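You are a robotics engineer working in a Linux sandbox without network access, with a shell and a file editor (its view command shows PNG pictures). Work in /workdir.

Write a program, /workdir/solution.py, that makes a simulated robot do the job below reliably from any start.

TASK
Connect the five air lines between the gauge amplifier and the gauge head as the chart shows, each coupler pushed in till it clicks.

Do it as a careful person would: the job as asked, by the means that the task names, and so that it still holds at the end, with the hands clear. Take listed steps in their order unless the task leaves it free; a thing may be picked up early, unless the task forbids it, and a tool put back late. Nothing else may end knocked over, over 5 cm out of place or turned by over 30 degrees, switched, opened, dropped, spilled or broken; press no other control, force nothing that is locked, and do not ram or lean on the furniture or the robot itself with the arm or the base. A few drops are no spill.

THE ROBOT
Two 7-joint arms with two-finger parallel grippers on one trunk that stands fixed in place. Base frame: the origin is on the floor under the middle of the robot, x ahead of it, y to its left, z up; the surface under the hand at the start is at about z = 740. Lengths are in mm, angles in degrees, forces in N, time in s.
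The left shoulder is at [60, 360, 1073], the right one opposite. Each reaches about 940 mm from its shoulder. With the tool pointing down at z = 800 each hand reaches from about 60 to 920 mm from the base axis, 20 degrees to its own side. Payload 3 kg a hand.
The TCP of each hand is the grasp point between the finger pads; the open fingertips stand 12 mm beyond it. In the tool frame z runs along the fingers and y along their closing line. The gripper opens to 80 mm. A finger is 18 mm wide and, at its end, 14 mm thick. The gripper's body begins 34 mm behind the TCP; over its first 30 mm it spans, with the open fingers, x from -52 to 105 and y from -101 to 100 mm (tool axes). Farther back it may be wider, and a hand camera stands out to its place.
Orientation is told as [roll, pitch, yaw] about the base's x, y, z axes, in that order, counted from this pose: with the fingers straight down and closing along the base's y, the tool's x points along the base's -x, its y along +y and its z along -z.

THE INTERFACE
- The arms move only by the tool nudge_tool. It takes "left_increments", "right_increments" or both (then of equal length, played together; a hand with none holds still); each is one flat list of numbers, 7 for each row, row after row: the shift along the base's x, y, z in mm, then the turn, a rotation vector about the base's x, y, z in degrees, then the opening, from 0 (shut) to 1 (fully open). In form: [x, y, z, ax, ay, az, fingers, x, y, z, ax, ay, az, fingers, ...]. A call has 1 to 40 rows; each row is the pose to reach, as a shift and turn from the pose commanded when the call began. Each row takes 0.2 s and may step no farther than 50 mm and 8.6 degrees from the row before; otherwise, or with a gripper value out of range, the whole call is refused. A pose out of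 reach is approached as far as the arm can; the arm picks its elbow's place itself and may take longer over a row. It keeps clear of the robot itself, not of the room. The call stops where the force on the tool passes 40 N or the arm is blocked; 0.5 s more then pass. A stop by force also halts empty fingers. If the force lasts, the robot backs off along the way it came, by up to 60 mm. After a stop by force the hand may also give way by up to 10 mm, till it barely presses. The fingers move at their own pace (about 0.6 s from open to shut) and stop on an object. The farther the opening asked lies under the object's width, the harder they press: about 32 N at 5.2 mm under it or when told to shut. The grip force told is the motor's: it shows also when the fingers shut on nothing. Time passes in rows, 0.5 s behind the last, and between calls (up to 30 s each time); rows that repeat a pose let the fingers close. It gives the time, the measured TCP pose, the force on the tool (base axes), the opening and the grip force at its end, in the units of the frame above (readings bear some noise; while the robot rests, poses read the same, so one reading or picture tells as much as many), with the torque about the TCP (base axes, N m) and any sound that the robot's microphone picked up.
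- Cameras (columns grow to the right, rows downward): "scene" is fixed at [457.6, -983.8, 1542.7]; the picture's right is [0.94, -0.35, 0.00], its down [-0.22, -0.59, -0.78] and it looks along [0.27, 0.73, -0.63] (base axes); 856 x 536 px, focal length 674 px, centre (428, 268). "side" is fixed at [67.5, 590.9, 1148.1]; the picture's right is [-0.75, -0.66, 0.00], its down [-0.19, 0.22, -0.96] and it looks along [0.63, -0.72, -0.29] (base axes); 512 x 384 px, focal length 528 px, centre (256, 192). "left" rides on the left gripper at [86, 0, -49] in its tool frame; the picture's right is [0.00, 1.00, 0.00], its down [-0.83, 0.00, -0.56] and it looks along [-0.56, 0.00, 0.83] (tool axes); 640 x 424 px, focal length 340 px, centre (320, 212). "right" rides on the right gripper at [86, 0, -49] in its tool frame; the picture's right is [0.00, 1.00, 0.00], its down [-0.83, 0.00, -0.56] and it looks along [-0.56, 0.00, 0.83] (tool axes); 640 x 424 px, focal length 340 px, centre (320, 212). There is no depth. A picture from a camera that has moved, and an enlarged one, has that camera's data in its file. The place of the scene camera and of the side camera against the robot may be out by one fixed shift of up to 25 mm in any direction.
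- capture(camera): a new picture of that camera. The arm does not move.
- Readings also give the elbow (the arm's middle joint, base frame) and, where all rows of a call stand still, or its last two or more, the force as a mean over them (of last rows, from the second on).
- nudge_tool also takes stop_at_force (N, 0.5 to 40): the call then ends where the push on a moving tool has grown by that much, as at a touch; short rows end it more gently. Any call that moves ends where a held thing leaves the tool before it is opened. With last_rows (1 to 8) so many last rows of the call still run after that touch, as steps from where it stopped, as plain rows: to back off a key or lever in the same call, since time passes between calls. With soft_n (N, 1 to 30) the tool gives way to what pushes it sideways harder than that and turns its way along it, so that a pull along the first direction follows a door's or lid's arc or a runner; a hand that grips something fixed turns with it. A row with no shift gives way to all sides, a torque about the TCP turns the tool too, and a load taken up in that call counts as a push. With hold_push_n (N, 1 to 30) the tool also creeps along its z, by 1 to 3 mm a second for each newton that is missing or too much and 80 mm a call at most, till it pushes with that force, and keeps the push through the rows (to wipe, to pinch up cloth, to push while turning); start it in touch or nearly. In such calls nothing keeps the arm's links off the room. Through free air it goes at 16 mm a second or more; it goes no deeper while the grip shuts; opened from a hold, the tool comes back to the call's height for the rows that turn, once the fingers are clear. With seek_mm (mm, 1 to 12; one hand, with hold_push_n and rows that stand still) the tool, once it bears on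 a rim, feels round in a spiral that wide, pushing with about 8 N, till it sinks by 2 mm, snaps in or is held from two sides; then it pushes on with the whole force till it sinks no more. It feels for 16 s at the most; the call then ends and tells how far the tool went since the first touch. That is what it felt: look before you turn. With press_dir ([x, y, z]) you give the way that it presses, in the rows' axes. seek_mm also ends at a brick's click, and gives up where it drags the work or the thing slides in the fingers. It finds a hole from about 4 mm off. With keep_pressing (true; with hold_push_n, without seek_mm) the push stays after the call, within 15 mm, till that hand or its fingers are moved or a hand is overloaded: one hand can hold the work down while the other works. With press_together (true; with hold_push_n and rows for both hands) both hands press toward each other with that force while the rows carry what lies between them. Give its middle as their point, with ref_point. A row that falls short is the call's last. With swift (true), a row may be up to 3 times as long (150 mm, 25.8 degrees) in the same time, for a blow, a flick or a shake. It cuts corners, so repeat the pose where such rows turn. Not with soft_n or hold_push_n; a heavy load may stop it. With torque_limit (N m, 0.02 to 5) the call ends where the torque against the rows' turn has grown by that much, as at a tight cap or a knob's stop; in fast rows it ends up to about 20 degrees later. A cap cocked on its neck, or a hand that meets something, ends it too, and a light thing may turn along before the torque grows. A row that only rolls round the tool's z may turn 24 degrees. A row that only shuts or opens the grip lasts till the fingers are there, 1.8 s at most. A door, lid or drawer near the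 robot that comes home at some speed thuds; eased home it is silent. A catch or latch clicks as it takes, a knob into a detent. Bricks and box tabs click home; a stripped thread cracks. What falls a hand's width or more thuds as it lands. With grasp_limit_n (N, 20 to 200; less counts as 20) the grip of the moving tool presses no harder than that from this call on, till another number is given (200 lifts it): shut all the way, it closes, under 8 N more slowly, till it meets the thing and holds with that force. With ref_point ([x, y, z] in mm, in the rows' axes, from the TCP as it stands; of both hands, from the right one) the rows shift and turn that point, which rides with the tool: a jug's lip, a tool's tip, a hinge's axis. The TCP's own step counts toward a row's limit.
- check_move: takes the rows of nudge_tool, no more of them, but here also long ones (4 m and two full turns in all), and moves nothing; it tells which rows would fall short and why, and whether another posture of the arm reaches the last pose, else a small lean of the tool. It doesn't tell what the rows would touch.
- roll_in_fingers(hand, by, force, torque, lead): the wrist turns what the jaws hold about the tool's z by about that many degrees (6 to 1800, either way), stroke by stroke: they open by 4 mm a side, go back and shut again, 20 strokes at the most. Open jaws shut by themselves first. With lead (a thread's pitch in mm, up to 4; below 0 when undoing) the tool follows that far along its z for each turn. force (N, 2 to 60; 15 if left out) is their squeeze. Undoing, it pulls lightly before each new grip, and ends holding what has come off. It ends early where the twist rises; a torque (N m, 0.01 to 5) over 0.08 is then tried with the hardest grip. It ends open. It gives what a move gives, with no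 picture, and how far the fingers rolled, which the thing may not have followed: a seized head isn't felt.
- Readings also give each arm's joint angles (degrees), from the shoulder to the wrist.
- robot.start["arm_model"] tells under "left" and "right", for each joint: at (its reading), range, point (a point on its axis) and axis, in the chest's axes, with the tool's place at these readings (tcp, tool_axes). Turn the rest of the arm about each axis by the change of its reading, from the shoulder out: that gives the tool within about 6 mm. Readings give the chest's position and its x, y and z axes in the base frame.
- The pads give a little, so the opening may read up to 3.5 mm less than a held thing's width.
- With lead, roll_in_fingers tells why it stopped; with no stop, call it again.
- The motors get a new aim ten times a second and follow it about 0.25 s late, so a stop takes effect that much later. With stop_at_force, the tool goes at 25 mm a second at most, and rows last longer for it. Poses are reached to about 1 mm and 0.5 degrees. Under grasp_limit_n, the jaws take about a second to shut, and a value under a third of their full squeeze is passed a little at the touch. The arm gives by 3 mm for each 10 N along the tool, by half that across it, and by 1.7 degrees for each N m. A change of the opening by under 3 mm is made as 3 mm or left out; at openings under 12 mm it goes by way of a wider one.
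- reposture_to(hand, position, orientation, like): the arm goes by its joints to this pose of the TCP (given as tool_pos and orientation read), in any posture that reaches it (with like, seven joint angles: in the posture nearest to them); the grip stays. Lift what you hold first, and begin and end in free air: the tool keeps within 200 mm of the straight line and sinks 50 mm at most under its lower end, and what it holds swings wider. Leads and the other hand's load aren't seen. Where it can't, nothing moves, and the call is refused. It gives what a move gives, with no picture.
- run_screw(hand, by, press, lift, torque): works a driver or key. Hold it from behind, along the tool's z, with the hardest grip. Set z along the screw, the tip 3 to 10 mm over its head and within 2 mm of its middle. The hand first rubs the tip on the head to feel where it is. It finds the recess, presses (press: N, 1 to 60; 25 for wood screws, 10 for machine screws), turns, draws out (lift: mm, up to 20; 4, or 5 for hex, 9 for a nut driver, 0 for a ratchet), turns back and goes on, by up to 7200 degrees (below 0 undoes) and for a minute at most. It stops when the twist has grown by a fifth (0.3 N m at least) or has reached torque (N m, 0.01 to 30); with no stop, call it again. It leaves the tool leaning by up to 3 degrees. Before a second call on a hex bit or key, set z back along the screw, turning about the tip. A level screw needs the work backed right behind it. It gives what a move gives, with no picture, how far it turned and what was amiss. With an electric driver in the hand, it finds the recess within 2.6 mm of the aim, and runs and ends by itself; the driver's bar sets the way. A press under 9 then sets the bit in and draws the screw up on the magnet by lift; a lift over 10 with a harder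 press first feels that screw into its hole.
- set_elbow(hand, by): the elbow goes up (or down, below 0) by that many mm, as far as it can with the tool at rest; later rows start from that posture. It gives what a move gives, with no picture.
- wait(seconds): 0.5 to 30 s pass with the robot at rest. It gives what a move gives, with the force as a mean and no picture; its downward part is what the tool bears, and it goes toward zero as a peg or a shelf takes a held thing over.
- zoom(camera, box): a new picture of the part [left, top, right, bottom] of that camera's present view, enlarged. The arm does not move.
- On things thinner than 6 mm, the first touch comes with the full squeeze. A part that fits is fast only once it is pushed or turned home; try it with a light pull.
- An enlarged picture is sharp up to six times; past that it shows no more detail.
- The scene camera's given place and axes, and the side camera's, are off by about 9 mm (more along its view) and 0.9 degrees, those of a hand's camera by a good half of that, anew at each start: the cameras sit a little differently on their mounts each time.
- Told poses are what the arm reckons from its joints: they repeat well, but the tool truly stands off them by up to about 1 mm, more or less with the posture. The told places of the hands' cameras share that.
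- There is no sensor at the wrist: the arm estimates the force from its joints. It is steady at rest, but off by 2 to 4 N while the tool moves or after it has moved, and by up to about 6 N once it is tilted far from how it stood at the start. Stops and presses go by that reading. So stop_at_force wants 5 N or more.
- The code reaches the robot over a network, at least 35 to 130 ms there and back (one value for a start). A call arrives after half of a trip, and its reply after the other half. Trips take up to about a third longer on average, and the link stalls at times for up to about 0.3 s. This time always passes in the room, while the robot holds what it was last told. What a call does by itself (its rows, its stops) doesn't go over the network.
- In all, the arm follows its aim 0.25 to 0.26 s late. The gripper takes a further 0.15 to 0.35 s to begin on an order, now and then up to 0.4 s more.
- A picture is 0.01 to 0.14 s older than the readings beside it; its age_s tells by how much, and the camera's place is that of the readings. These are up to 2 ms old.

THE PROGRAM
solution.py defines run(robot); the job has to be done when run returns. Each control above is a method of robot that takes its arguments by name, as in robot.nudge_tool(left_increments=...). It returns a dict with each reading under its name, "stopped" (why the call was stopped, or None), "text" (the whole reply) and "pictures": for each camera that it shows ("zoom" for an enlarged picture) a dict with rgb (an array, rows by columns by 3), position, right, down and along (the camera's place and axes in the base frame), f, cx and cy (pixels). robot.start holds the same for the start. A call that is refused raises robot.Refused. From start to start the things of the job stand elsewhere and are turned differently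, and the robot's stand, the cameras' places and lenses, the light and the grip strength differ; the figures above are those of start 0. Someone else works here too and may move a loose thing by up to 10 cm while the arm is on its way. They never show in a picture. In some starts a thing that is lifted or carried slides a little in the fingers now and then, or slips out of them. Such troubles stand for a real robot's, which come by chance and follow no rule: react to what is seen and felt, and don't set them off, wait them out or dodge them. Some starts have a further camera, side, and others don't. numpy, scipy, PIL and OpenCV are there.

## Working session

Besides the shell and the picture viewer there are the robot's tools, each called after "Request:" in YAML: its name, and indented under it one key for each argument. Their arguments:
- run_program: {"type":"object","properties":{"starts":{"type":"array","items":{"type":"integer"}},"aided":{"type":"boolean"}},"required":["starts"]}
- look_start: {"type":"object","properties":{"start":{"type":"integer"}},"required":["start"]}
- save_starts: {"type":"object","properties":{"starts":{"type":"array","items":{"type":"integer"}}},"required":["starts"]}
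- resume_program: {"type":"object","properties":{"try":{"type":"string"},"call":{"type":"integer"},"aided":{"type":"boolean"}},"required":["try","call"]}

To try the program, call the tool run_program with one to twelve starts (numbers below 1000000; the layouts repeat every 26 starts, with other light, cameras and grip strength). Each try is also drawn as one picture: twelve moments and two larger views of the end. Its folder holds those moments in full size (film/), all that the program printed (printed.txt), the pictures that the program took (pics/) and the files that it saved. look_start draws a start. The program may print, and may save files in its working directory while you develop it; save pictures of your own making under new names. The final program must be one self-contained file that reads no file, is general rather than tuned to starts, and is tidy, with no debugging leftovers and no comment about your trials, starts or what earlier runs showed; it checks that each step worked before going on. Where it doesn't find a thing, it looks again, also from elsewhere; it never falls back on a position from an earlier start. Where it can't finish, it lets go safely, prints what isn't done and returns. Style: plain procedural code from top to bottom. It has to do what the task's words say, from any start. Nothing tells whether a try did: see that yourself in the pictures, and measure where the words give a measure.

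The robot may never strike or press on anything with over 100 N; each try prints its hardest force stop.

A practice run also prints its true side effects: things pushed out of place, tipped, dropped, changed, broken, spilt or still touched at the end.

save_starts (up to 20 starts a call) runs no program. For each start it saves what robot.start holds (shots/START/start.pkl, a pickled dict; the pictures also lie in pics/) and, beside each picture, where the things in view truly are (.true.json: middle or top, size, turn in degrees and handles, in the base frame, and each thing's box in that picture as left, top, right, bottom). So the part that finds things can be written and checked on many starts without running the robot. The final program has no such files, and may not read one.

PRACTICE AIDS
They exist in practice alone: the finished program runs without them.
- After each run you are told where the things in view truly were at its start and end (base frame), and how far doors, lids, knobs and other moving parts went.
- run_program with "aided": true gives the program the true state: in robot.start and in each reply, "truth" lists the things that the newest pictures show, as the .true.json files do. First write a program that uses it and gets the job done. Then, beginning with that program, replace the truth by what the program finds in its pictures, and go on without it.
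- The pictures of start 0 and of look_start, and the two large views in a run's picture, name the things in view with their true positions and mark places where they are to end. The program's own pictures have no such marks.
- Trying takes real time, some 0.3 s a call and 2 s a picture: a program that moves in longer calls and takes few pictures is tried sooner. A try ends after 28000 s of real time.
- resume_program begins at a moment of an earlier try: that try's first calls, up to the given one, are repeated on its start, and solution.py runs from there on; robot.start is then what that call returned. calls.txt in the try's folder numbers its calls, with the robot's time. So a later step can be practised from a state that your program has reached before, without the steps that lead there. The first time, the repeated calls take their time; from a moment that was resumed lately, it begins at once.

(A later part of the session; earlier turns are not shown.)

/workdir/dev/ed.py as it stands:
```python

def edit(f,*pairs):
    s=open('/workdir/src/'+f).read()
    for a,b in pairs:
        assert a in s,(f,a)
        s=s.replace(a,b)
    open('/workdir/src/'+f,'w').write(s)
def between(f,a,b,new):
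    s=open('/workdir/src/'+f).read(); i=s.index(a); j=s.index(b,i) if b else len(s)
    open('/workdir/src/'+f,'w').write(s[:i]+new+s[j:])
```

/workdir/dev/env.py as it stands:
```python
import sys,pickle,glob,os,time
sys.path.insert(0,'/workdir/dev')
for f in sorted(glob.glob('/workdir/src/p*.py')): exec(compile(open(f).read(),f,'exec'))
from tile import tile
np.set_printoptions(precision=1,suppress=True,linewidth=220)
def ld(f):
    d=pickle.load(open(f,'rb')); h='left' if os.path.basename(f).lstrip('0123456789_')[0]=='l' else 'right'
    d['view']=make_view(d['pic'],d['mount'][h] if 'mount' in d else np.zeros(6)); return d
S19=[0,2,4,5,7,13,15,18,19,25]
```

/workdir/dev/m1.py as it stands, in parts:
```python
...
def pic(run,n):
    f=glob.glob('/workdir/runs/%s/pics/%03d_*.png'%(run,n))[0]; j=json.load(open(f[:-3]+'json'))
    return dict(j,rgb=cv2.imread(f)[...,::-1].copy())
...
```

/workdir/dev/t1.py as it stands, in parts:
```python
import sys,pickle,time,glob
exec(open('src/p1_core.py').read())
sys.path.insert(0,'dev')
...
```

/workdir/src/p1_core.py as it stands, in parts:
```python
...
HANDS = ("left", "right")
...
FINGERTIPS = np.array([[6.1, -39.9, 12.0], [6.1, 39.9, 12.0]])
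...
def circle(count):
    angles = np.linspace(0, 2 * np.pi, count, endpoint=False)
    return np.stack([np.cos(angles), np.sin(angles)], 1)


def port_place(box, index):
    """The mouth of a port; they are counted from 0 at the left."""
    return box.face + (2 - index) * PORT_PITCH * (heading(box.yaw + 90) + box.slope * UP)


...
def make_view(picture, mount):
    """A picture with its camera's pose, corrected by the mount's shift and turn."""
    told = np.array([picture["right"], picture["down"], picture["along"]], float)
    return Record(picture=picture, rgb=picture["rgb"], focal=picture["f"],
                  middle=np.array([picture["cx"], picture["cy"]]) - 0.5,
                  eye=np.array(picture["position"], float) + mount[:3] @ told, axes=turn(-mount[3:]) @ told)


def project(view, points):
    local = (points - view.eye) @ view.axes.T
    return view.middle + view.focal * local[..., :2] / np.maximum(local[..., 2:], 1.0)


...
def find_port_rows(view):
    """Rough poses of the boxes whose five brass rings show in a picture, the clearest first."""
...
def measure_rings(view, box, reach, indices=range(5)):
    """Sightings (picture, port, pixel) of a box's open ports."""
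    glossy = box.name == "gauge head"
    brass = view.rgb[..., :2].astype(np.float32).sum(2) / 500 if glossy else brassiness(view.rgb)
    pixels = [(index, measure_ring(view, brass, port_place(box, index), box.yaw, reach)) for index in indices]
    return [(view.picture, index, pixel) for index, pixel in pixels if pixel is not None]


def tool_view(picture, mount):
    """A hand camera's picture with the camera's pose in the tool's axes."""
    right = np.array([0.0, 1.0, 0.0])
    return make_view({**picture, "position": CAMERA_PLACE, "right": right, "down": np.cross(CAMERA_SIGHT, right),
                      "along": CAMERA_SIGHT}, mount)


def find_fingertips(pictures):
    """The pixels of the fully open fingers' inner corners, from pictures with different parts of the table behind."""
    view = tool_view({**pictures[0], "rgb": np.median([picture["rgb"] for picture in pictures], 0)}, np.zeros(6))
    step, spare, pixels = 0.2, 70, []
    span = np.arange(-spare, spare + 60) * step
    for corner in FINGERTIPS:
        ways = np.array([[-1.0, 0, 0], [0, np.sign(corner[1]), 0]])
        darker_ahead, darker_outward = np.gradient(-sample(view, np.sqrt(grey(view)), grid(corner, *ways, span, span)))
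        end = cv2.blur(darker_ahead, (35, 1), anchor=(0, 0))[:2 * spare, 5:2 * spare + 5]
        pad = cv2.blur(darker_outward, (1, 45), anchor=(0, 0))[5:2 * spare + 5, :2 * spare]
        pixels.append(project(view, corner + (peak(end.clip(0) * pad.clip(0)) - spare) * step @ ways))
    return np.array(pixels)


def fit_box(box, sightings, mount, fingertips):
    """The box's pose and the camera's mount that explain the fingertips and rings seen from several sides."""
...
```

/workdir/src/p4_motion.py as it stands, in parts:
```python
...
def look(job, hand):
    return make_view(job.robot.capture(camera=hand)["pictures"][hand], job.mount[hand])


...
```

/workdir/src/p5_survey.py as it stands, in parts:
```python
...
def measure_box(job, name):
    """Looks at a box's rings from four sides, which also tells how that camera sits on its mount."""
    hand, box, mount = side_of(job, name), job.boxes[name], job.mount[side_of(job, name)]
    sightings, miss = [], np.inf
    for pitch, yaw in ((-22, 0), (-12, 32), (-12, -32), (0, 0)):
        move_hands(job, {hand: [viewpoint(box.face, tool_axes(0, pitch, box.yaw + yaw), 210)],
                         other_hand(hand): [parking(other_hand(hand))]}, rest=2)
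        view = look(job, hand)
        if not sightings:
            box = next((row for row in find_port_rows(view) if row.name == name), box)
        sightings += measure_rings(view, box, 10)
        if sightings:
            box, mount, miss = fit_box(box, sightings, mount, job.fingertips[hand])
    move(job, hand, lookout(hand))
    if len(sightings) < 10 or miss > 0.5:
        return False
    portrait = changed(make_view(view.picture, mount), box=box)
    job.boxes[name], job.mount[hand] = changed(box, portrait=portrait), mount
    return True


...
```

Request:
run_program:
  starts: [52,56,57,59,65,67,71,77,53,54]
  aided: true

```text
start 52: the program ran to its end; ended at 808 s after 409 calls; force stops 1, the hardest at 45 N; side effects: none; picture: runs/025_start52/film.png
truly, at the start (base frame, mm): blue air line middle [714.0, -218.0, 743.0]; blue coupler middle [692.0, 59.0, 747.0], turned -175.0 degrees; blue coupler middle [736.0, -496.0, 747.0], turned -176.0 degrees; red air line middle [514.0, -148.0, 743.0]; red coupler middle [521.0, 130.0, 747.0], turned 178.0 degrees; red coupler middle [507.0, -426.0, 747.0], turned 178.0 degrees; yellow air line middle [740.0, -54.0, 744.0]; yellow coupler middle [805.0, 212.0, 747.0], turned 168.0 degrees; yellow coupler middle [586.0, -263.0, 751.0], turned 118.0 degrees; green air line middle [587.0, -111.0, 743.0]; green coupler middle [587.0, 167.0, 747.0], turned -180.0 degrees; green coupler middle [588.0, -389.0, 747.0], turned -180.0 degrees; white air line middle [647.0, -78.0, 743.0]; white coupler middle [657.0, 200.0, 747.0], turned 178.0 degrees; white coupler middle [638.0, -356.0, 747.0], turned 178.0 degrees; gauge amplifier middle [852.0, -19.0, 822.0], turned -79.0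 degrees
truly, at the end (base frame, mm): blue air line middle [700.0, -121.0, 749.0]; blue coupler middle [785.0, 73.0, 768.0], turned 96.0 degrees; blue coupler middle [759.0, -283.0, 767.0], turned -96.0 degrees; red air line middle [669.0, -163.0, 754.0]; red coupler middle [789.0, 29.0, 768.0], turned 96.0 degrees; red coupler middle [751.0, -371.0, 768.0], turned -96.0 degrees; yellow air line middle [724.0, -128.0, 754.0]; yellow coupler middle [794.0, -14.0, 768.0], turned 95.0 degrees; yellow coupler middle [769.0, -196.0, 768.0], turned -96.0 degrees; green air line middle [644.0, -180.0, 750.0]; green coupler middle [798.0, -58.0, 768.0], turned 95.0 degrees; green coupler middle [755.0, -327.0, 768.0], turned -96.0 degrees; white air line middle [648.0, -162.0, 748.0]; white coupler middle [803.0, -102.0, 768.0], turned 95.0 degrees; white coupler middle [765.0, -240.0, 768.0], turned -95.0 degrees
plugged 10 clicked 10 tries {'yg': 2, 'bg': 6, 'ga': 2} moved [('a', 34, -5), ('g', 1, 0)] real 1459

start 56: the program crashed; ended at 95 s after 82 calls; force stops 0; side effects: none; picture: runs/025_start56/film.png
truly, at the start (base frame, mm): blue air line middle [631.0, 131.0, 743.0]; blue coupler middle [614.0, 409.0, 747.0], turned -176.0 degrees; blue coupler middle [649.0, -146.0, 747.0], turned -176.0 degrees; red air line middle [481.0, -52.0, 743.0]; red coupler middle [479.0, 226.0, 747.0], turned -179.0 degrees; red coupler middle [484.0, -330.0, 747.0], turned -179.0 degrees; yellow air line middle [680.0, -73.0, 743.0]; yellow coupler middle [646.0, 202.0, 747.0], turned -174.0 degrees; yellow coupler middle [722.0, -347.0, 747.0], turned -171.0 degrees; green air line middle [537.0, -43.0, 743.0]; green coupler middle [541.0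, 235.0, 747.0], turned 179.0 degrees; green coupler middle [535.0, -321.0, 747.0], turned 179.0 degrees; white air line middle [501.0, 114.0, 743.0]; white coupler middle [496.0, 392.0, 747.0], turned -179.0 degrees; white coupler middle [507.0, -164.0, 747.0], turned -179.0 degrees; gauge head middle [803.0, -150.0, 797.0], turned -98.0 degrees
truly, at the end (base frame, mm): blue air line middle [631.0, 131.0, 743.0]; blue coupler middle [614.0, 409.0, 747.0], turned -176.0 degrees; blue coupler middle [649.0, -146.0, 747.0], turned -176.0 degrees; red air line middle [481.0, -52.0, 743.0]; red coupler middle [479.0, 226.0, 747.0], turned -179.0 degrees; red coupler middle [484.0, -330.0, 747.0], turned -179.0 degrees; yellow air line middle [680.0, -73.0, 743.0]; yellow coupler middle [646.0, 202.0, 747.0], turned -174.0 degrees; yellow coupler middle [722.0, -347.0, 747.0], turned -171.0 degrees; green air line middle [537.0, -43.0, 743.0]; green coupler middle [541.0, 235.0, 747.0], turned 179.0 degrees; green coupler middle [535.0, -321.0, 747.0], turned 179.0 degrees; white air line middle [501.0, 114.0, 743.0]; white coupler middle [496.0, 392.0, 747.0], turned -179.0 degrees; white coupler middle [507.0, -164.0, 747.0], turned -179.0 degrees
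Stopped early: the ports could not be measured
Not done: the blue line is not connected to the amplifier.
Not done: the blue line is not connected to the gauge head.
Not done: the red line is not connected to the amplifier.
Not done: the red line is not connected to the gauge head.
Not done: the yellow line is not connected to the amplifier.
Not done: the yellow line is not connected to the gauge head.
Not done: the green line is not connected to the amplifier.
Not done: the green line is not connected to the gauge head.
Not done: the white line is not connected to the amplifier.
Not done: the white line is not connected to the gauge head.
Traceback (most recent call last):
  File "solution.py", line 1399, in run
    j=_S.job; print('plugged',len(j.plugged),'clicked',sum(j.entered.values()),'tries',{k[0][0]+k[1][0]:v for k,v in j.tries.items() if v>1},'moved',[(n[0],round(float(np.linalg.norm((b.face+80*heading(b.yaw)-_S.home[n].face-80*heading(_S.home[n].yaw))[:2]))),round(float(b.yaw-_S.home[n].yaw))) for n,b in j.boxes.items()],'real %.0f'%(_time.time()-_S.t0))
                                                                                                                                                                                                                 ^^^^^^^
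AttributeError: 'types.SimpleNamespace' object has no attribute 'home'

start 57: the program ran to its end; ended at 838 s after 429 calls; force stops 0; side effects: none; picture: runs/025_start57/film.png
truly, at the start (base frame, mm): blue air line middle [768.0, 80.0, 744.0]; blue coupler middle [835.0, 350.0, 747.0], turned 167.0 degrees; blue coupler middle [703.0, -189.0, 747.0], turned 160.0 degrees; red air line middle [470.0, -74.0, 743.0]; red coupler middle [477.0, 204.0, 747.0], turned 179.0 degrees; red coupler middle [463.0, -352.0, 747.0], turned 179.0 degrees; yellow air line middle [730.0, -137.0, 743.0]; yellow coupler middle [725.0, 141.0, 747.0], turned 178.0 degrees; yellow coupler middle [726.0, -415.0, 747.0], turned -180.0 degrees; green air line middle [632.0, -154.0, 743.0]; green coupler middle [651.0, 124.0, 747.0], turned 176.0 degrees; green coupler middle [615.0, -431.0, 747.0], turned 176.0 degrees; white air line middle [619.0, -28.0, 743.0]; white coupler middle [662.0, 247.0, 747.0], turned 171.0 degrees; white coupler middle [577.0, -303.0, 747.0], turned 171.0 degrees; gauge amplifier middle [856.0, 81.0, 822.0], turned -89.0 degrees
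truly, at the end (base frame, mm): blue air line middle [668.0, 12.0, 753.0]; blue coupler middle [790.0, 171.0, 768.0], turned 89.0 degrees; blue coupler middle [727.0, -185.0, 767.0], turned -87.0 degrees; red air line middle [661.0, -68.0, 757.0]; red coupler middle [790.0, 127.0, 768.0], turned 90.0 degrees; red coupler middle [727.0, -273.0, 768.0], turned -90.0 degrees; yellow air line middle [686.0, -43.0, 748.0]; yellow coupler middle [790.0, 83.0, 768.0], turned 89.0 degrees; yellow coupler middle [728.0, -97.0, 768.0], turned -90.0 degrees; green air line middle [635.0, -74.0, 750.0]; green coupler middle [789.0, 39.0, 768.0], turned 89.0 degrees; green coupler middle [728.0, -229.0, 768.0], turned -90.0 degrees; white air line middle [618.0, -66.0, 750.0]; white coupler middle [788.0, -5.0, 768.0], turned 89.0 degrees; white coupler middle [728.0, -141.0, 768.0], turned -90.0 degrees
plugged 10 clicked 10 tries {'bg': 8, 'yg': 2} moved [('g', 1, 0), ('a', 22, -1)] real 1639

start 59: the program ran to its end; ended at 971 s after 494 calls; force stops 3, the hardest at 54 N; side effects: none; picture: runs/025_start59/film.png
truly, at the start (base frame, mm): blue air line middle [654.0, 46.0, 744.0]; blue coupler middle [703.0, 318.0, 747.0], turned 169.0 degrees; blue coupler middle [604.0, -225.0, 747.0], turned 169.0 degrees; red air line middle [475.0, -55.0, 743.0]; red coupler middle [468.0, 223.0, 747.0], turned -179.0 degrees; red coupler middle [482.0, -333.0, 747.0], turned -179.0 degrees; yellow air line middle [737.0, -88.0, 743.0]; yellow coupler middle [722.0, 189.0, 747.0], turned 176.0 degrees; yellow coupler middle [780.0, -361.0, 747.0], turned -172.0 degrees; green air line middle [632.0, -98.0, 743.0]; green coupler middle [642.0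, 178.0, 747.0], turned 173.0 degrees; green coupler middle [625.0, -374.0, 747.0], turned 178.0 degrees; white air line middle [631.0, -109.0, 744.0]; white coupler middle [569.0, 161.0, 747.0], turned -167.0 degrees; white coupler middle [695.0, -380.0, 747.0], turned -167.0 degrees; gauge amplifier middle [802.0, 95.0, 820.0], turned -93.0 degrees
truly, at the end (base frame, mm): blue air line middle [612.0, 13.0, 749.0]; blue coupler middle [721.0, 188.0, 768.0], turned 87.0 degrees; blue coupler middle [725.0, -175.0, 768.0], turned -86.0 degrees; red air line middle [626.0, -60.0, 754.0]; red coupler middle [720.0, 143.0, 768.0], turned 89.0 degrees; red coupler middle [728.0, -263.0, 768.0], turned -88.0 degrees; yellow air line middle [694.0, -44.0, 747.0]; yellow coupler middle [704.0, 176.0, 748.0], turned 0.0 degrees; yellow coupler middle [720.0, -87.0, 768.0], turned -87.0 degrees; green air line middle [597.0, -89.0, 750.0]; green coupler middle [715.0, 56.0, 768.0], turned 87.0 degrees; green coupler middle [727.0, -219.0, 768.0], turned -87.0 degrees; white air line middle [588.0, -94.0, 750.0]; white coupler middle [712.0, 12.0, 768.0], turned 87.0 degrees; white coupler middle [723.0, -131.0, 768.0], turned -87.0 degrees
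Not done: the yellow line is not connected to the amplifier.
plugged 9 clicked 9 tries {'ya': 8, 'wg': 5} moved [('g', 32, 5), ('a', 2, 0)] real 1903

start 65: the program ran to its end; ended at 675 s after 351 calls; force stops 0; side effects: none; picture: runs/025_start65/film.png
truly, at the start (base frame, mm): blue air line middle [766.0, -22.0, 743.0]; blue coupler middle [746.0, 256.0, 747.0], turned -176.0 degrees; blue coupler middle [788.0, -299.0, 747.0], turned -174.0 degrees; red air line middle [527.0, 78.0, 743.0]; red coupler middle [543.0, 356.0, 747.0], turned 177.0 degrees; red coupler middle [512.0, -199.0, 747.0], turned 177.0 degrees; yellow air line middle [714.0, 147.0, 743.0]; yellow coupler middle [728.0, 425.0, 747.0], turned 177.0 degrees; yellow coupler middle [699.0, -130.0, 747.0], turned 177.0 degrees; green air line middle [572.0, -18.0, 743.0]; green coupler middle [589.0, 260.0, 747.0], turned 177.0 degrees; green coupler middle [556.0, -295.0, 747.0], turned 177.0 degrees; white air line middle [612.0, 137.0, 743.0]; white coupler middle [618.0, 415.0, 747.0], turned 179.0 degrees; white coupler middle [607.0, -141.0, 747.0], turned 179.0 degrees; gauge head middle [853.0, -73.0, 797.0], turned -89.0 degrees
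truly, at the end (base frame, mm): blue air line middle [626.0, 53.0, 747.0]; blue coupler middle [737.0, 212.0, 748.0], turned 113.0 degrees; blue coupler middle [775.0, -73.0, 768.0], turned -89.0 degrees; red air line middle [665.0, 34.0, 755.0]; red coupler middle [765.0, 233.0, 767.0], turned 93.0 degrees; red coupler middle [777.0, -161.0, 767.0], turned -89.0 degrees; yellow air line middle [632.0, 77.0, 751.0]; yellow coupler middle [767.0, 189.0, 767.0], turned 93.0 degrees; yellow coupler middle [774.0, 15.0, 768.0], turned -89.0 degrees; green air line middle [639.0, 15.0, 751.0]; green coupler middle [769.0, 145.0, 768.0], turned 93.0 degrees; green coupler middle [776.0, -117.0, 768.0], turned -89.0 degrees; white air line middle [656.0, 71.0, 751.0]; white coupler middle [771.0, 101.0, 768.0], turned 92.0 degrees; white coupler middle [774.0, -29.0, 768.0], turned -89.0 degrees
Not done: the blue line is not connected to the amplifier.
plugged 9 clicked 9 tries {'ba': 8} moved [('a', 0, 0), ('g', 20, 0)] real 1350

start 67: the program ran to its end; ended at 698 s after 371 calls; force stops 0; side effects: none; picture: runs/025_start67/film.png
truly, at the start (base frame, mm): blue air line middle [622.0, 70.0, 743.0]; blue coupler middle [620.0, 348.0, 747.0], turned -180.0 degrees; blue coupler middle [635.0, -207.0, 747.0], turned -172.0 degrees; red air line middle [514.0, 70.0, 743.0]; red coupler middle [543.0, 347.0, 747.0], turned 173.0 degrees; red coupler middle [485.0, -207.0, 747.0], turned 174.0 degrees; yellow air line middle [737.0, 94.0, 743.0]; yellow coupler middle [802.0, 365.0, 747.0], turned 165.0 degrees; yellow coupler middle [675.0, -178.0, 747.0], turned 169.0 degrees; green air line middle [578.0, -72.0, 743.0]; green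 coupler middle [513.0, 196.0, 749.0], turned -176.0 degrees; green coupler middle [642.0, -341.0, 747.0], turned -171.0 degrees; white air line middle [597.0, -58.0, 745.0]; white coupler middle [601.0, 214.0, 747.0], turned -170.0 degrees; white coupler middle [560.0, -331.0, 747.0], turned 175.0 degrees; gauge amplifier middle [817.0, 123.0, 822.0], turned -80.0 degrees
truly, at the end (base frame, mm): blue air line middle [622.0, 39.0, 749.0]; blue coupler middle [751.0, 213.0, 768.0], turned 95.0 degrees; blue coupler middle [728.0, -135.0, 768.0], turned -90.0 degrees; red air line middle [635.0, -25.0, 756.0]; red coupler middle [755.0, 169.0, 768.0], turned 96.0 degrees; red coupler middle [728.0, -223.0, 767.0], turned -90.0 degrees; yellow air line middle [605.0, 17.0, 750.0]; yellow coupler middle [759.0, 125.0, 768.0], turned 95.0 degrees; yellow coupler middle [728.0, -47.0, 768.0], turned -90.0 degrees; green air line middle [612.0, -46.0, 751.0]; green coupler middle [763.0, 81.0, 768.0], turned 95.0 degrees; green coupler middle [728.0, -179.0, 768.0], turned -90.0 degrees; white air line middle [608.0, -6.0, 751.0]; white coupler middle [766.0, 38.0, 768.0], turned 95.0 degrees; white coupler middle [728.0, -91.0, 768.0], turned -90.0 degrees
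plugged 10 clicked 10 tries {} moved [('g', 0, 0), ('a', 32, -5)] real 1429

start 71: the program crashed; ended at 97 s after 82 calls; force stops 0; side effects: none; picture: runs/025_start71/film.png
truly, at the start (base frame, mm): blue air line middle [655.0, -26.0, 743.0]; blue coupler middle [707.0, 247.0, 747.0], turned 171.0 degrees; blue coupler middle [605.0, -300.0, 747.0], turned 169.0 degrees; red air line middle [491.0, -114.0, 743.0]; red coupler middle [498.0, 164.0, 747.0], turned 179.0 degrees; red coupler middle [484.0, -392.0, 747.0], turned 179.0 degrees; yellow air line middle [692.0, -183.0, 743.0]; yellow coupler middle [659.0, 94.0, 748.0], turned -178.0 degrees; yellow coupler middle [724.0, -459.0, 747.0], turned -174.0 degrees; green air line middle [564.0, -213.0, 743.0]; green coupler middle [551.0, 65.0, 747.0], turned -177.0 degrees; green coupler middle [578.0, -490.0, 747.0], turned -177.0 degrees; white air line middle [585.0, -23.0, 743.0]; white coupler middle [608.0, 254.0, 747.0], turned 175.0 degrees; white coupler middle [539.0, -296.0, 748.0], turned 159.0 degrees; gauge amplifier middle [793.0, 24.0, 820.0], turned -92.0 degrees
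truly, at the end (base frame, mm): blue air line middle [655.0, -26.0, 743.0]; blue coupler middle [707.0, 247.0, 747.0], turned 171.0 degrees; blue coupler middle [605.0, -300.0, 747.0], turned 169.0 degrees; red air line middle [491.0, -114.0, 743.0]; red coupler middle [498.0, 164.0, 747.0], turned 179.0 degrees; red coupler middle [484.0, -392.0, 747.0], turned 179.0 degrees; yellow air line middle [692.0, -183.0, 743.0]; yellow coupler middle [659.0, 94.0, 748.0], turned -178.0 degrees; yellow coupler middle [724.0, -459.0, 747.0], turned -174.0 degrees; green air line middle [564.0, -213.0, 743.0]; green coupler middle [551.0, 65.0, 747.0], turned -177.0 degrees; green coupler middle [578.0, -490.0, 747.0], turned -177.0 degrees; white air line middle [585.0, -23.0, 743.0]; white coupler middle [608.0, 254.0, 747.0], turned 175.0 degrees; white coupler middle [539.0, -296.0, 748.0], turned 159.0 degrees
Stopped early: the ports could not be measured
Not done: the blue line is not connected to the amplifier.
Not done: the blue line is not connected to the gauge head.
Not done: the red line is not connected to the amplifier.
Not done: the red line is not connected to the gauge head.
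Not done: the yellow line is not connected to the amplifier.
Not done: the yellow line is not connected to the gauge head.
Not done: the green line is not connected to the amplifier.
Not done: the green line is not connected to the gauge head.
Not done: the white line is not connected to the amplifier.
Not done: the white line is not connected to the gauge head.
Traceback (most recent call last):
  File "solution.py", line 1399, in run
    j=_S.job; print('plugged',len(j.plugged),'clicked',sum(j.entered.values()),'tries',{k[0][0]+k[1][0]:v for k,v in j.tries.items() if v>1},'moved',[(n[0],round(float(np.linalg.norm((b.face+80*heading(b.yaw)-_S.home[n].face-80*heading(_S.home[n].yaw))[:2]))),round(float(b.yaw-_S.home[n].yaw))) for n,b in j.boxes.items()],'real %.0f'%(_time.time()-_S.t0))
                                                                                                                                                                                                                 ^^^^^^^
AttributeError: 'types.SimpleNamespace' object has no attribute 'home'

start 77: the program ran to its end; ended at 921 s after 487 calls; force stops 0; side effects: none; picture: runs/025_start77/film.png
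truly, at the start (base frame, mm): blue air line middle [674.0, -152.0, 743.0]; blue coupler middle [698.0, 125.0, 747.0], turned 175.0 degrees; blue coupler middle [650.0, -429.0, 747.0], turned 175.0 degrees; red air line middle [467.0, -3.0, 743.0]; red coupler middle [475.0, 275.0, 747.0], turned 179.0 degrees; red coupler middle [460.0, -281.0, 747.0], turned 179.0 degrees; yellow air line middle [757.0, 22.0, 743.0]; yellow coupler middle [813.0, 293.0, 747.0], turned 169.0 degrees; yellow coupler middle [710.0, -252.0, 747.0], turned 170.0 degrees; green air line middle [548.0, 31.0, 743.0]; green coupler middle [522.0, 298.0, 747.0], turned -157.0 degrees; green coupler middle [523.0, -242.0, 747.0], turned 179.0 degrees; white air line middle [541.0, -59.0, 744.0]; white coupler middle [512.0, 216.0, 747.0], turned -174.0 degrees; white coupler middle [555.0, -336.0, 747.0], turned -175.0 degrees; gauge amplifier middle [836.0, 93.0, 822.0], turned -76.0 degrees
truly, at the end (base frame, mm): blue air line middle [632.0, -10.0, 750.0]; blue coupler middle [764.0, 175.0, 768.0], turned 100.0 degrees; blue coupler middle [730.0, -184.0, 768.0], turned -90.0 degrees; red air line middle [648.0, -69.0, 758.0]; red coupler middle [772.0, 132.0, 768.0], turned 101.0 degrees; red coupler middle [729.0, -272.0, 769.0], turned -90.0 degrees; yellow air line middle [640.0, -1.0, 751.0]; yellow coupler middle [780.0, 89.0, 768.0], turned 99.0 degrees; yellow coupler middle [730.0, -96.0, 768.0], turned -89.0 degrees; green air line middle [626.0, -91.0, 753.0]; green coupler middle [787.0, 46.0, 768.0], turned 100.0 degrees; green coupler middle [729.0, -228.0, 768.0], turned -90.0 degrees; white air line middle [622.0, -65.0, 751.0]; white coupler middle [794.0, 2.0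, 768.0], turned 100.0 degrees; white coupler middle [730.0, -140.0, 768.0], turned -90.0 degrees
plugged 10 clicked 10 tries {'yg': 4, 'ba': 3} moved [('a', 32, -4), ('g', 4, 0)] real 1648

start 53: the program ran to its end; ended at 729 s after 346 calls; force stops 0; side effects: none; picture: runs/025_start53/film.png
truly, at the start (base frame, mm): blue air line middle [552.0, 86.0, 743.0]; blue coupler middle [550.0, 364.0, 747.0], turned -180.0 degrees; blue coupler middle [554.0, -192.0, 748.0], turned -178.0 degrees; red air line middle [477.0, 66.0, 743.0]; red coupler middle [475.0, 344.0, 747.0], turned -179.0 degrees; red coupler middle [479.0, -212.0, 747.0], turned -179.0 degrees; yellow air line middle [630.0, 92.0, 744.0]; yellow coupler middle [621.0, 369.0, 747.0], turned -178.0 degrees; yellow coupler middle [644.0, -183.0, 747.0], turned 179.0 degrees; green air line middle [626.0, 105.0, 743.0]; green coupler middle [667.0, 377.0, 747.0], turned 173.0 degrees; green coupler middle [600.0, -161.0, 747.0], turned -165.0 degrees; white air line middle [560.0, -59.0, 743.0]; white coupler middle [595.0, 217.0, 747.0], turned 173.0 degrees; white coupler middle [527.0, -335.0, 747.0], turned 173.0 degrees; gauge amplifier middle [800.0, 131.0, 820.0], turned -74.0 degrees
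truly, at the end (base frame, mm): blue air line middle [572.0, 23.0, 752.0]; blue coupler middle [695.0, 190.0, 768.0], turned 107.0 degrees; blue coupler middle [702.0, -136.0, 768.0], turned -97.0 degrees; red air line middle [582.0, -36.0, 755.0]; red coupler middle [708.0, 148.0, 768.0], turned 107.0 degrees; red coupler middle [691.0, -223.0, 768.0], turned -97.0 degrees; yellow air line middle [579.0, -5.0, 754.0]; yellow coupler middle [720.0, 106.0, 768.0], turned 107.0 degrees; yellow coupler middle [712.0, -48.0, 768.0], turned -97.0 degrees; green air line middle [582.0, -35.0, 751.0]; green coupler middle [733.0, 64.0, 768.0], turned 106.0 degrees; green coupler middle [696.0, -179.0, 768.0], turned -97.0 degrees; white air line middle [590.0, -14.0, 752.0]; white coupler middle [745.0, 22.0, 768.0], turned 106.0 degrees; white coupler middle [707.0, -92.0, 768.0], turned -97.0 degrees
plugged 10 clicked 10 tries {'wa': 2} moved [('a', 3, 0), ('g', 0, 0)] real 1658

start 54: the program ran to its end; ended at 806 s after 425 calls; force stops 2, the hardest at 54 N; side effects: none; picture: runs/025_start54/film.png
truly, at the start (base frame, mm): blue air line middle [630.0, -138.0, 743.0]; blue coupler middle [638.0, 139.0, 747.0], turned 178.0 degrees; blue coupler middle [655.0, -411.0, 747.0], turned -165.0 degrees; red air line middle [595.0, -286.0, 743.0]; red coupler middle [606.0, -10.0, 747.0], turned 176.0 degrees; red coupler middle [581.0, -558.0, 747.0], turned -170.0 degrees; yellow air line middle [686.0, -128.0, 743.0]; yellow coupler middle [694.0, 150.0, 747.0], turned 178.0 degrees; yellow coupler middle [677.0, -406.0, 747.0], turned 178.0 degrees; green air line middle [557.0, -225.0, 745.0]; green coupler middle [510.0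, 49.0, 747.0], turned -168.0 degrees; green coupler middle [621.0, -495.0, 747.0], turned -163.0 degrees; white air line middle [557.0, -200.0, 743.0]; white coupler middle [584.0, 73.0, 747.0], turned -180.0 degrees; white coupler middle [533.0, -472.0, 747.0], turned -180.0 degrees; gauge amplifier middle [836.0, 0.0, 820.0], turned -81.0 degrees
truly, at the end (base frame, mm): blue air line middle [601.0, -106.0, 750.0]; blue coupler middle [737.0, 69.0, 768.0], turned 101.0 degrees; blue coupler middle [707.0, -273.0, 768.0], turned -97.0 degrees; red air line middle [612.0, -160.0, 748.0]; red coupler middle [745.0, 26.0, 768.0], turned 101.0 degrees; red coupler middle [695.0, -360.0, 768.0], turned -97.0 degrees; yellow air line middle [599.0, -131.0, 753.0]; yellow coupler middle [753.0, -17.0, 768.0], turned 101.0 degrees; yellow coupler middle [718.0, -186.0, 768.0], turned -97.0 degrees; green air line middle [597.0, -188.0, 752.0]; green coupler middle [760.0, -61.0, 768.0], turned 101.0 degrees; green coupler middle [702.0, -317.0, 768.0], turned -97.0 degrees; white air line middle [599.0, -155.0, 754.0]; white coupler middle [769.0, -103.0, 768.0], turned 100.0 degrees; white coupler middle [712.0, -229.0, 767.0], turned -97.0 degrees
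plugged 10 clicked 10 tries {'yg': 2, 'ga': 3, 'ra': 4} moved [('g', 1, 0), ('a', 2, 0)] real 1624
```

```bash
cd /workdir && cat runs/025_start56/log.txt runs/025_start71/log.txt; ls runs/025_start56/pics | head -30 | tr '\n' ' '; cat dev/m1.py | head -30
```

```text
  22.3 box gauge head True [ 718.3 -138.4  771.2] -7.8 0.1
  35.7 box amplifier False [722. 130. 768.] 4.5 0.0
  58.1 box amplifier False [722. 130. 768.] 4.5 0.0
  79.7 box gauge head True [ 718.2 -138.5  771.6] -8.0 -0.2
  93.4 box amplifier False [722. 130. 768.] 4.5 0.0
  22.5 box amplifier True [717.7  28.  767.1] -1.7 0.1
  35.6 box gauge head False [ 696. -234.  768.] 0.0 0.0
  58.4 box amplifier True [717.7  27.8 767. ] -1.9 -0.4
  71.6 box gauge head False [ 696. -234.  768.] 0.0 0.0
  94.6 box gauge head False [ 696. -234.  768.] 0.0 0.0
000_left.json 000_left.png 000_right.json 000_right.png 000_scene.json 000_scene.png 000_side.json 000_side.png 002_left.json 002_left.png 003_right.json 003_right.png 005_left.json 005_left.png 006_right.json 006_right.png 008_left.json 008_left.png 009_right.json 009_right.png 012_left.json 012_left.png 013_right.json 013_right.png 015_right.json 015_right.png 018_right.json 018_right.png 020_right.json 020_right.png from env import *
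import json
def pic(run,n):
    f=glob.glob('/workdir/runs/%s/pics/%03d_*.png'%(run,n))[0]; j=json.load(open(f[:-3]+'json'))
    return dict(j,rgb=cv2.imread(f)[...,::-1].copy())
if __name__=='__main__':
  ims=[]
  for run in sorted(glob.glob('/workdir/runs/02[23]*')):
    run=os.path.basename(run); row=[]
    for n in (2,3):
        p=pic(run,n); t=find_fingertips(p); row.append((t-project(tool_view(p,np.zeros(6)),FINGERTIPS)).ravel())
        if 'start26' in run or 'start41' in run:
            im=cv2.resize(p['rgb'][290:400,130:510,::-1],None,fx=3,fy=3,interpolation=cv2.INTER_CUBIC)
            for q in t: cv2.circle(im,tuple(((q-[130,290]+.5)*3).astype(int)),4,(0,0,255),1)
            ims.append(im)
    print(run,*row)
  tile(ims,1,'v/c1.png')
  box=Record(name='amplifier',face=np.array([778,-34,768.]),yaw=10.5,slope=0); m=np.zeros(6); S=[]; T=find_fingertips(pic('023_start26',2))
  for n in (9,12,14,16):
    v=make_view(pic('023_start26',n),np.zeros(6)); 
    if not S: box=next(r for r in find_port_rows(v) if r.name=='amplifier')
    s=measure_rings(v,box,10); S+=s
    if S: box,m,miss=fit_box(box,S,m,T); print(n,len(s),box.face,box.yaw,m,miss)
```

```bash
cd /workdir && cat > dev/m2.py <<'EOF'
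from m1 import *
ims=[]
for run,name,h,first in (('025_start56','amplifier','left',23),('025_start71','gauge head','right',23)):
    ns=[int(os.path.basename(f)[:3]) for f in sorted(glob.glob(f'/workdir/runs/{run}/pics/*_{h}.png'))][1:]
    P=[pic(run,n) for n in ns[:3]]; T=find_fingertips(P); print(run,ns[:12],(T-project(tool_view(P[0],np.zeros(6)),FINGERTIPS)).ravel())
    med=np.median([p['rgb'] for p in P],0).astype(np.uint8)
    im=cv2.resize(med[280:400,120:520,::-1],None,fx=3.2,fy=3.2,interpolation=cv2.INTER_CUBIC)
    for q in T: cv2.circle(im,tuple(((q-[120,280]+.5)*3.2).astype(int)),4,(0,0,255),1)
    ims.append(im)
    m=np.zeros(6); S=[]; row=[]
    for n in ns[4:8]:
        v=make_view(pic(run,n),m*0)
        if not S: box=next(r for r in find_port_rows(v) if r.name==name)
        v=make_view(pic(run,n),np.zeros(6))
        s=measure_rings(v,box,10); S+=s
        im=v.rgb[...,::-1].copy()
        for _,k,q in s: cv2.circle(im,tuple(q.astype(int)),3,(0,0,255),-1)
        for k in range(5): cv2.circle(im,tuple(project(v,port_place(box,k)).astype(int)),3,(0,255,0),-1)
        row.append(cv2.resize(im,None,fx=.5,fy=.5,interpolation=cv2.INTER_AREA))
        if S: box,m,miss=fit_box(box,S,m,T); print(n,len(s),box.face,round(box.yaw,1),m,round(miss,2))
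    ims.append(np.hstack(row))
cv2.imwrite('v/c1.png',np.vstack(ims))
EOF
cd dev && python3 m2.py
```

```text
025_start56 [2, 5, 8, 12, 27, 29, 32, 34, 38, 41, 44, 48] [-27.1 -10.8   4.4 -12.2]
27 5 [731.4 133.2 766.8] 4.3 [ 2.7  5.9  9.5 -0.1  0.2  0.2] 0.03
29 4 [731.4 133.3 766.7] 4.5 [ 2.4  6.   9.5 -0.1  0.3  0.2] 0.07
32 0 [731.4 133.3 766.7] 4.5 [ 2.4  6.   9.5 -0.1  0.3  0.2] 0.07
34 0 [731.4 133.3 766.7] 4.5 [ 2.4  6.   9.5 -0.1  0.3  0.2] 0.07
025_start71 [3, 6, 9, 13, 27, 29, 32, 34, 39, 42, 45, 49] [ 15.6 -34.8  60.1 -31.6]
27 5 [ 727.  -244.4  761.8] -0.4 [-8.9 12.1 12.9 -0.2 -0.2 -0.5] 0.03
29 0 [ 727.  -244.4  761.8] -0.4 [-8.9 12.1 12.9 -0.2 -0.2 -0.5] 0.03
32 0 [ 727.  -244.4  761.8] -0.4 [-8.9 12.1 12.9 -0.2 -0.2 -0.5] 0.03
34 0 [ 727.  -244.4  761.8] -0.4 [-8.9 12.1 12.9 -0.2 -0.2 -0.5] 0.03
```

View /workdir/dev/v/c1.png

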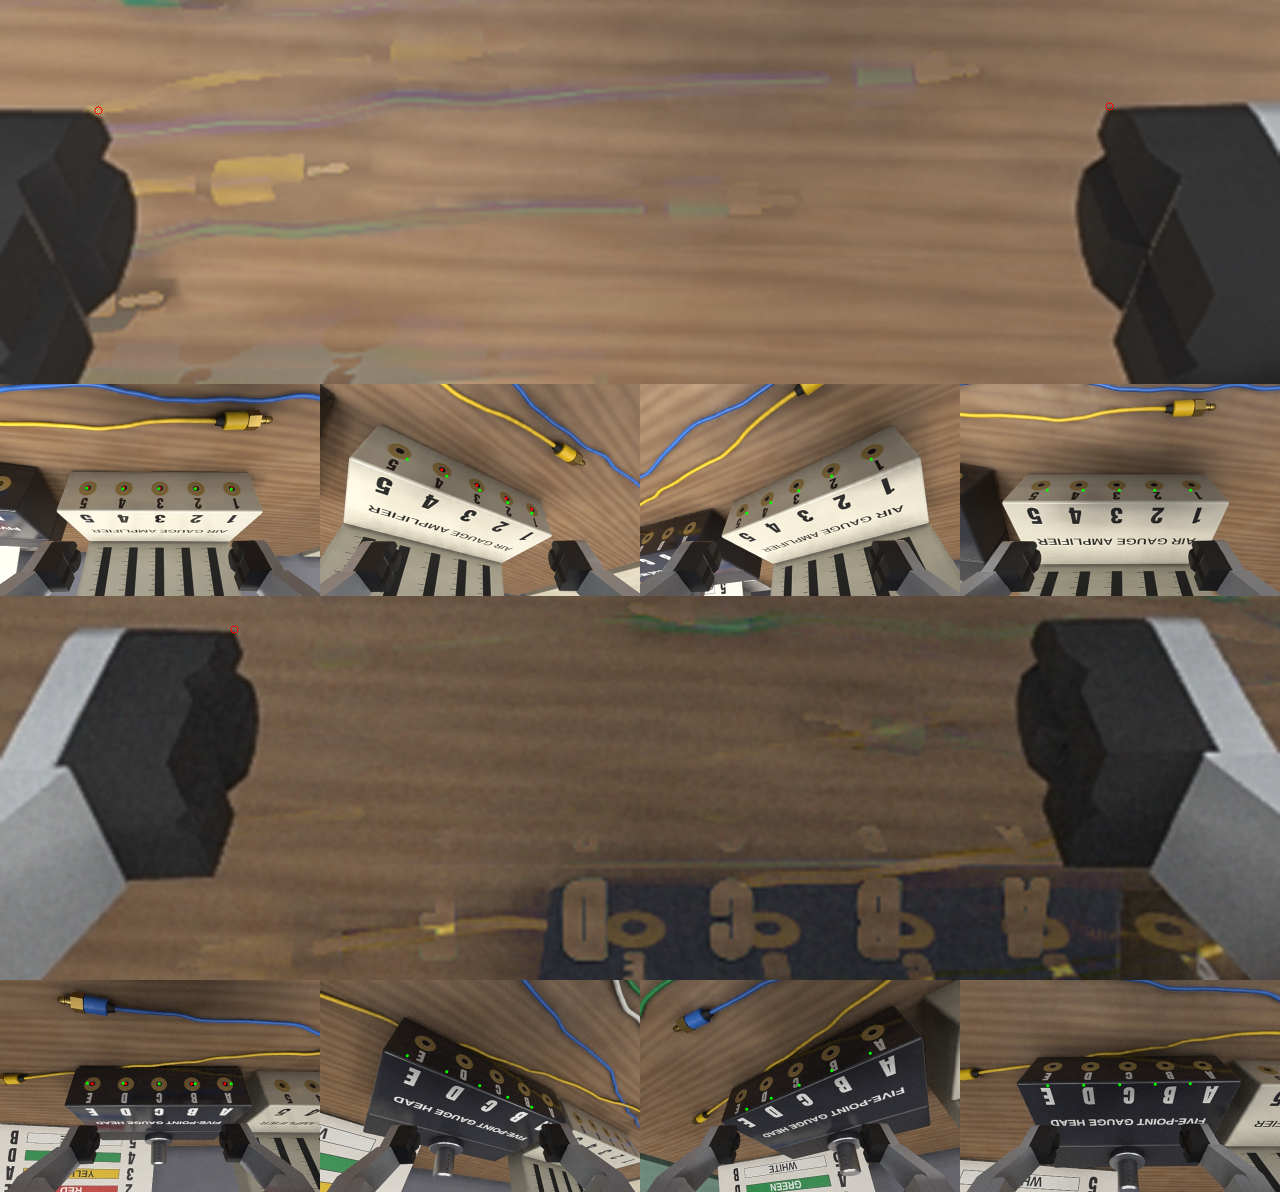

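```bash
cd /workdir && cat > /tmp/e.py <<'EOF'
exec(open('/workdir/dev/ed.py').read())
edit('p1_core.py',('step, spare, pixels = 0.2, 70, []','step, spare, pixels = 0.2, 105, []'))
edit('p5_survey.py',('''        view = look(job, hand)
        if not sightings:''','''        view = make_view(look(job, hand).picture, mount)
        if not sightings:'''))
t=open('/workdir/dev/trace.py').read().replace("for n,b in j.boxes.items()],'real","for n,b in j.boxes.items() if hasattr(_S,'home')],'real")
open('/workdir/dev/trace.py','w').write(t)
EOF
python3 /tmp/e.py; cat > dev/m3.py <<'EOF'
from m1 import *
ims=[]
for run in sorted(os.path.basename(r) for r in glob.glob('/workdir/runs/02[45]*')):
  for h in HANDS:
    ns=[int(os.path.basename(f)[:3]) for f in sorted(glob.glob(f'/workdir/runs/{run}/pics/*_{h}.png'))][1:]
    P=[pic(run,n) for n in ns[:3]]; T=find_fingertips(P); off=(T-project(tool_view(P[0],np.zeros(6)),FINGERTIPS)).ravel()
    med=np.median([p['rgb'] for p in P],0).astype(np.uint8)
    for q in T:
        im=cv2.resize(cv2.getRectSubPix(med,(30,30),tuple(map(float,q))),None,fx=3,fy=3)[...,::-1].copy(); cv2.circle(im,(44,44),3,(0,0,255),1); ims.append(im)
    m=np.zeros(6); S=[]; name={'left':'amplifier','right':'gauge head'}[h]; cnt=[]
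    for n in ns[4:8]:
        v=make_view(pic(run,n),m)
        if not S: box=next(r for r in find_port_rows(v) if r.name==name)
        s=measure_rings(v,box,10); S+=s; cnt.append(len(s))
        if S: box,m,miss=fit_box(box,S,m,T)
    print(run,h[0],off.round(),cnt,box.face,m,round(miss,2))
while len(ims)%16: ims.append(ims[0]*0)
cv2.imwrite('v/c1.png',np.vstack([np.hstack(ims[i:i+16]) for i in range(0,len(ims),16)]))
EOF
cd dev && python3 m3.py
```

```text
024_start0 l [11.  5. 22.  6.] [5, 4, 5, 5] [777.1 -33.6 771.7] [-4.5 -1.2  4.  -0.6 -0.1 -0.2] 0.1
024_start0 r [  5. -14.  -5. -17.] [5, 5, 5, 5] [ 772.2 -283.4  767.8] [-1.4  3.3 -3.5 -0.1  0.8  0.4] 0.15
024_start13 l [-0. 19.  6. 20.] [5, 5, 5, 5] [778.5 190.  767.6] [-0.4 -4.4  2.   0.1 -0.2 -0.1] 0.08
024_start13 r [-0. 21. 27. 21.] [5, 5, 5, 5] [768.2 -73.9 772.2] [-3.4 -2.8  8.7 -0.2 -0.   0. ] 0.12
024_start4 l [  3. -24.  -4. -23.] [5, 5, 5, 5] [731.3 132.2 767.4] [ 1.   6.3 -2.2  0.1 -0.5 -0.1] 0.11
024_start4 r [ -9.   4. -11.   2.] [5, 5, 5, 5] [ 717.9 -137.7  771.7] [ 2.4 -1.7 -0.6 -0.4  0.2  0.2] 0.13
024_start7 l [-11.  20.   3.  17.] [5, 5, 4, 5] [726.6  98.4 767.7] [ 0.6 -3.1  4.3  0.2  0.3  0.4] 0.14
024_start7 r [-8. 11. -0. 11.] [5, 5, 5, 5] [ 704.5 -163.   772.9] [ 2.4 -2.   2.8  0.  -0.6  0.2] 0.16
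025_start52 l [ -5. -13. -12. -11.] [5, 5, 5, 5] [776.7 -33.  771.4] [ 2.3  2.9 -2.8  0.2  0.  -0.4] 0.12
025_start52 r [-3. 18. 18. 17.] [5, 5, 5, 5] [ 771.1 -282.9  767.5] [-2.  -1.4  6.3  0.6  0.   0.1] 0.13
025_start53 l [ 1.  9.  8. 12.] [5, 5, 5, 5] [728.5 110.  768.5] [-0.5 -1.4  2.   0.4 -0.5 -0.4] 0.14
025_start53 r [-0. 19. 16. 19.] [5, 5, 5, 5] [ 714.3 -137.4  768.1] [-1.4 -3.4  5.4 -0.1 -0.4 -0. ] 0.06
025_start54 l [ -4. -12. -15. -14.] [5, 5, 5, 5] [760.9 -12.2 767.6] [ 1.2  3.5 -4.1  0.6  0.9  0.2] 0.11
025_start54 r [  4.  -9.   8. -13.] [5, 5, 5, 5] [ 719.  -274.7  769. ] [-0.   3.2  1.6 -0.2 -0.6  0.9] 0.11
025_start56 l [-27. -11.   4. -12.] [5, 5, 5, 5] [731.4 132.9 766.9] [ 3.   5.9  9.6 -0.1 -0.   0.3] 0.15
025_start56 r [ 7.  1. 10.  2.] [5, 5, 5, 5] [ 718.3 -138.3  771.3] [-2.4  0.5  1.1  0.3 -0.  -0.2] 0.08
025_start57 l [-8. 12. -9. 13.] [4, 5, 5, 5] [779.2  80.4 772.6] [ 2.5 -2.8 -0.4  0.4 -0.1 -0.2] 0.11
025_start57 r [-21.  -7. -13.  -8.] [5, 5, 5, 5] [ 739.8 -184.2  768.4] [ 5.5  3.4  2.4  0.3 -0.3  0.4] 0.07
025_start59 l [-6.  6.  8.  8.] [5, 5, 4, 5] [727.7 100.1 767.3] [ 0.3 -0.3  4.3  0.1 -0.3 -0.1] 0.1
025_start59 r [-18.  -2. -17.  -1.] [5, 5, 5, 5] [ 704.4 -163.1  772.5] [ 4.6  1.3  0.1  0.4  0.1 -0.2] 0.09
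025_start65 l [ 0. 17. 11. 20.] [5, 5, 5, 5] [779.  189.3 768.2] [-1.  -3.9  3.6 -0.1 -0.4 -0.2] 0.17
025_start65 r [-2. 11. 19.  9.] [5, 5, 5, 5] [767.8 -74.7 771.9] [-1.4  0.4  6.3  0.5 -0.3  0.3] 0.11
025_start67 l [10.  5. 35.  8.] [4, 5, 4, 4] [741.5 109.8 772.5] [-6.6  0.9  8.  -0.2  0.3 -0.6] 0.17
025_start67 r [ 1. -4.  4. -6.] [5, 5, 5, 5] [ 740.5 -134.9  769.1] [ 0.9  1.8  0.8  0.1 -0.7  0.6] 0.11
025_start71 l [  6.  -6. -14.  -3.] [4, 5, 5, 5] [717.8  28.  767.2] [-0.  -1.6 -6.9 -0.4  0.4 -0.7] 0.09
025_start71 r [ 16. -35. -17. -38.] [5, 5, 5, 5] [ 703.5 -233.6  772.3] [  0.3   6.  -12.3  -0.8   0.2   0.8] 0.13
025_start77 l [ 8. -1. 23. -1.] [5, 5, 5, 5] [761.8  74.6 771.7] [-3.4  2.1  4.5  0.2 -0.3  0. ] 0.16
025_start77 r [-22.   1.  17.  -0.] [5, 5, 5, 5] [ 740.6 -184.2  768.4] [ 0.2  4.2 11.6  0.2  0.3  0.1] 0.18
```

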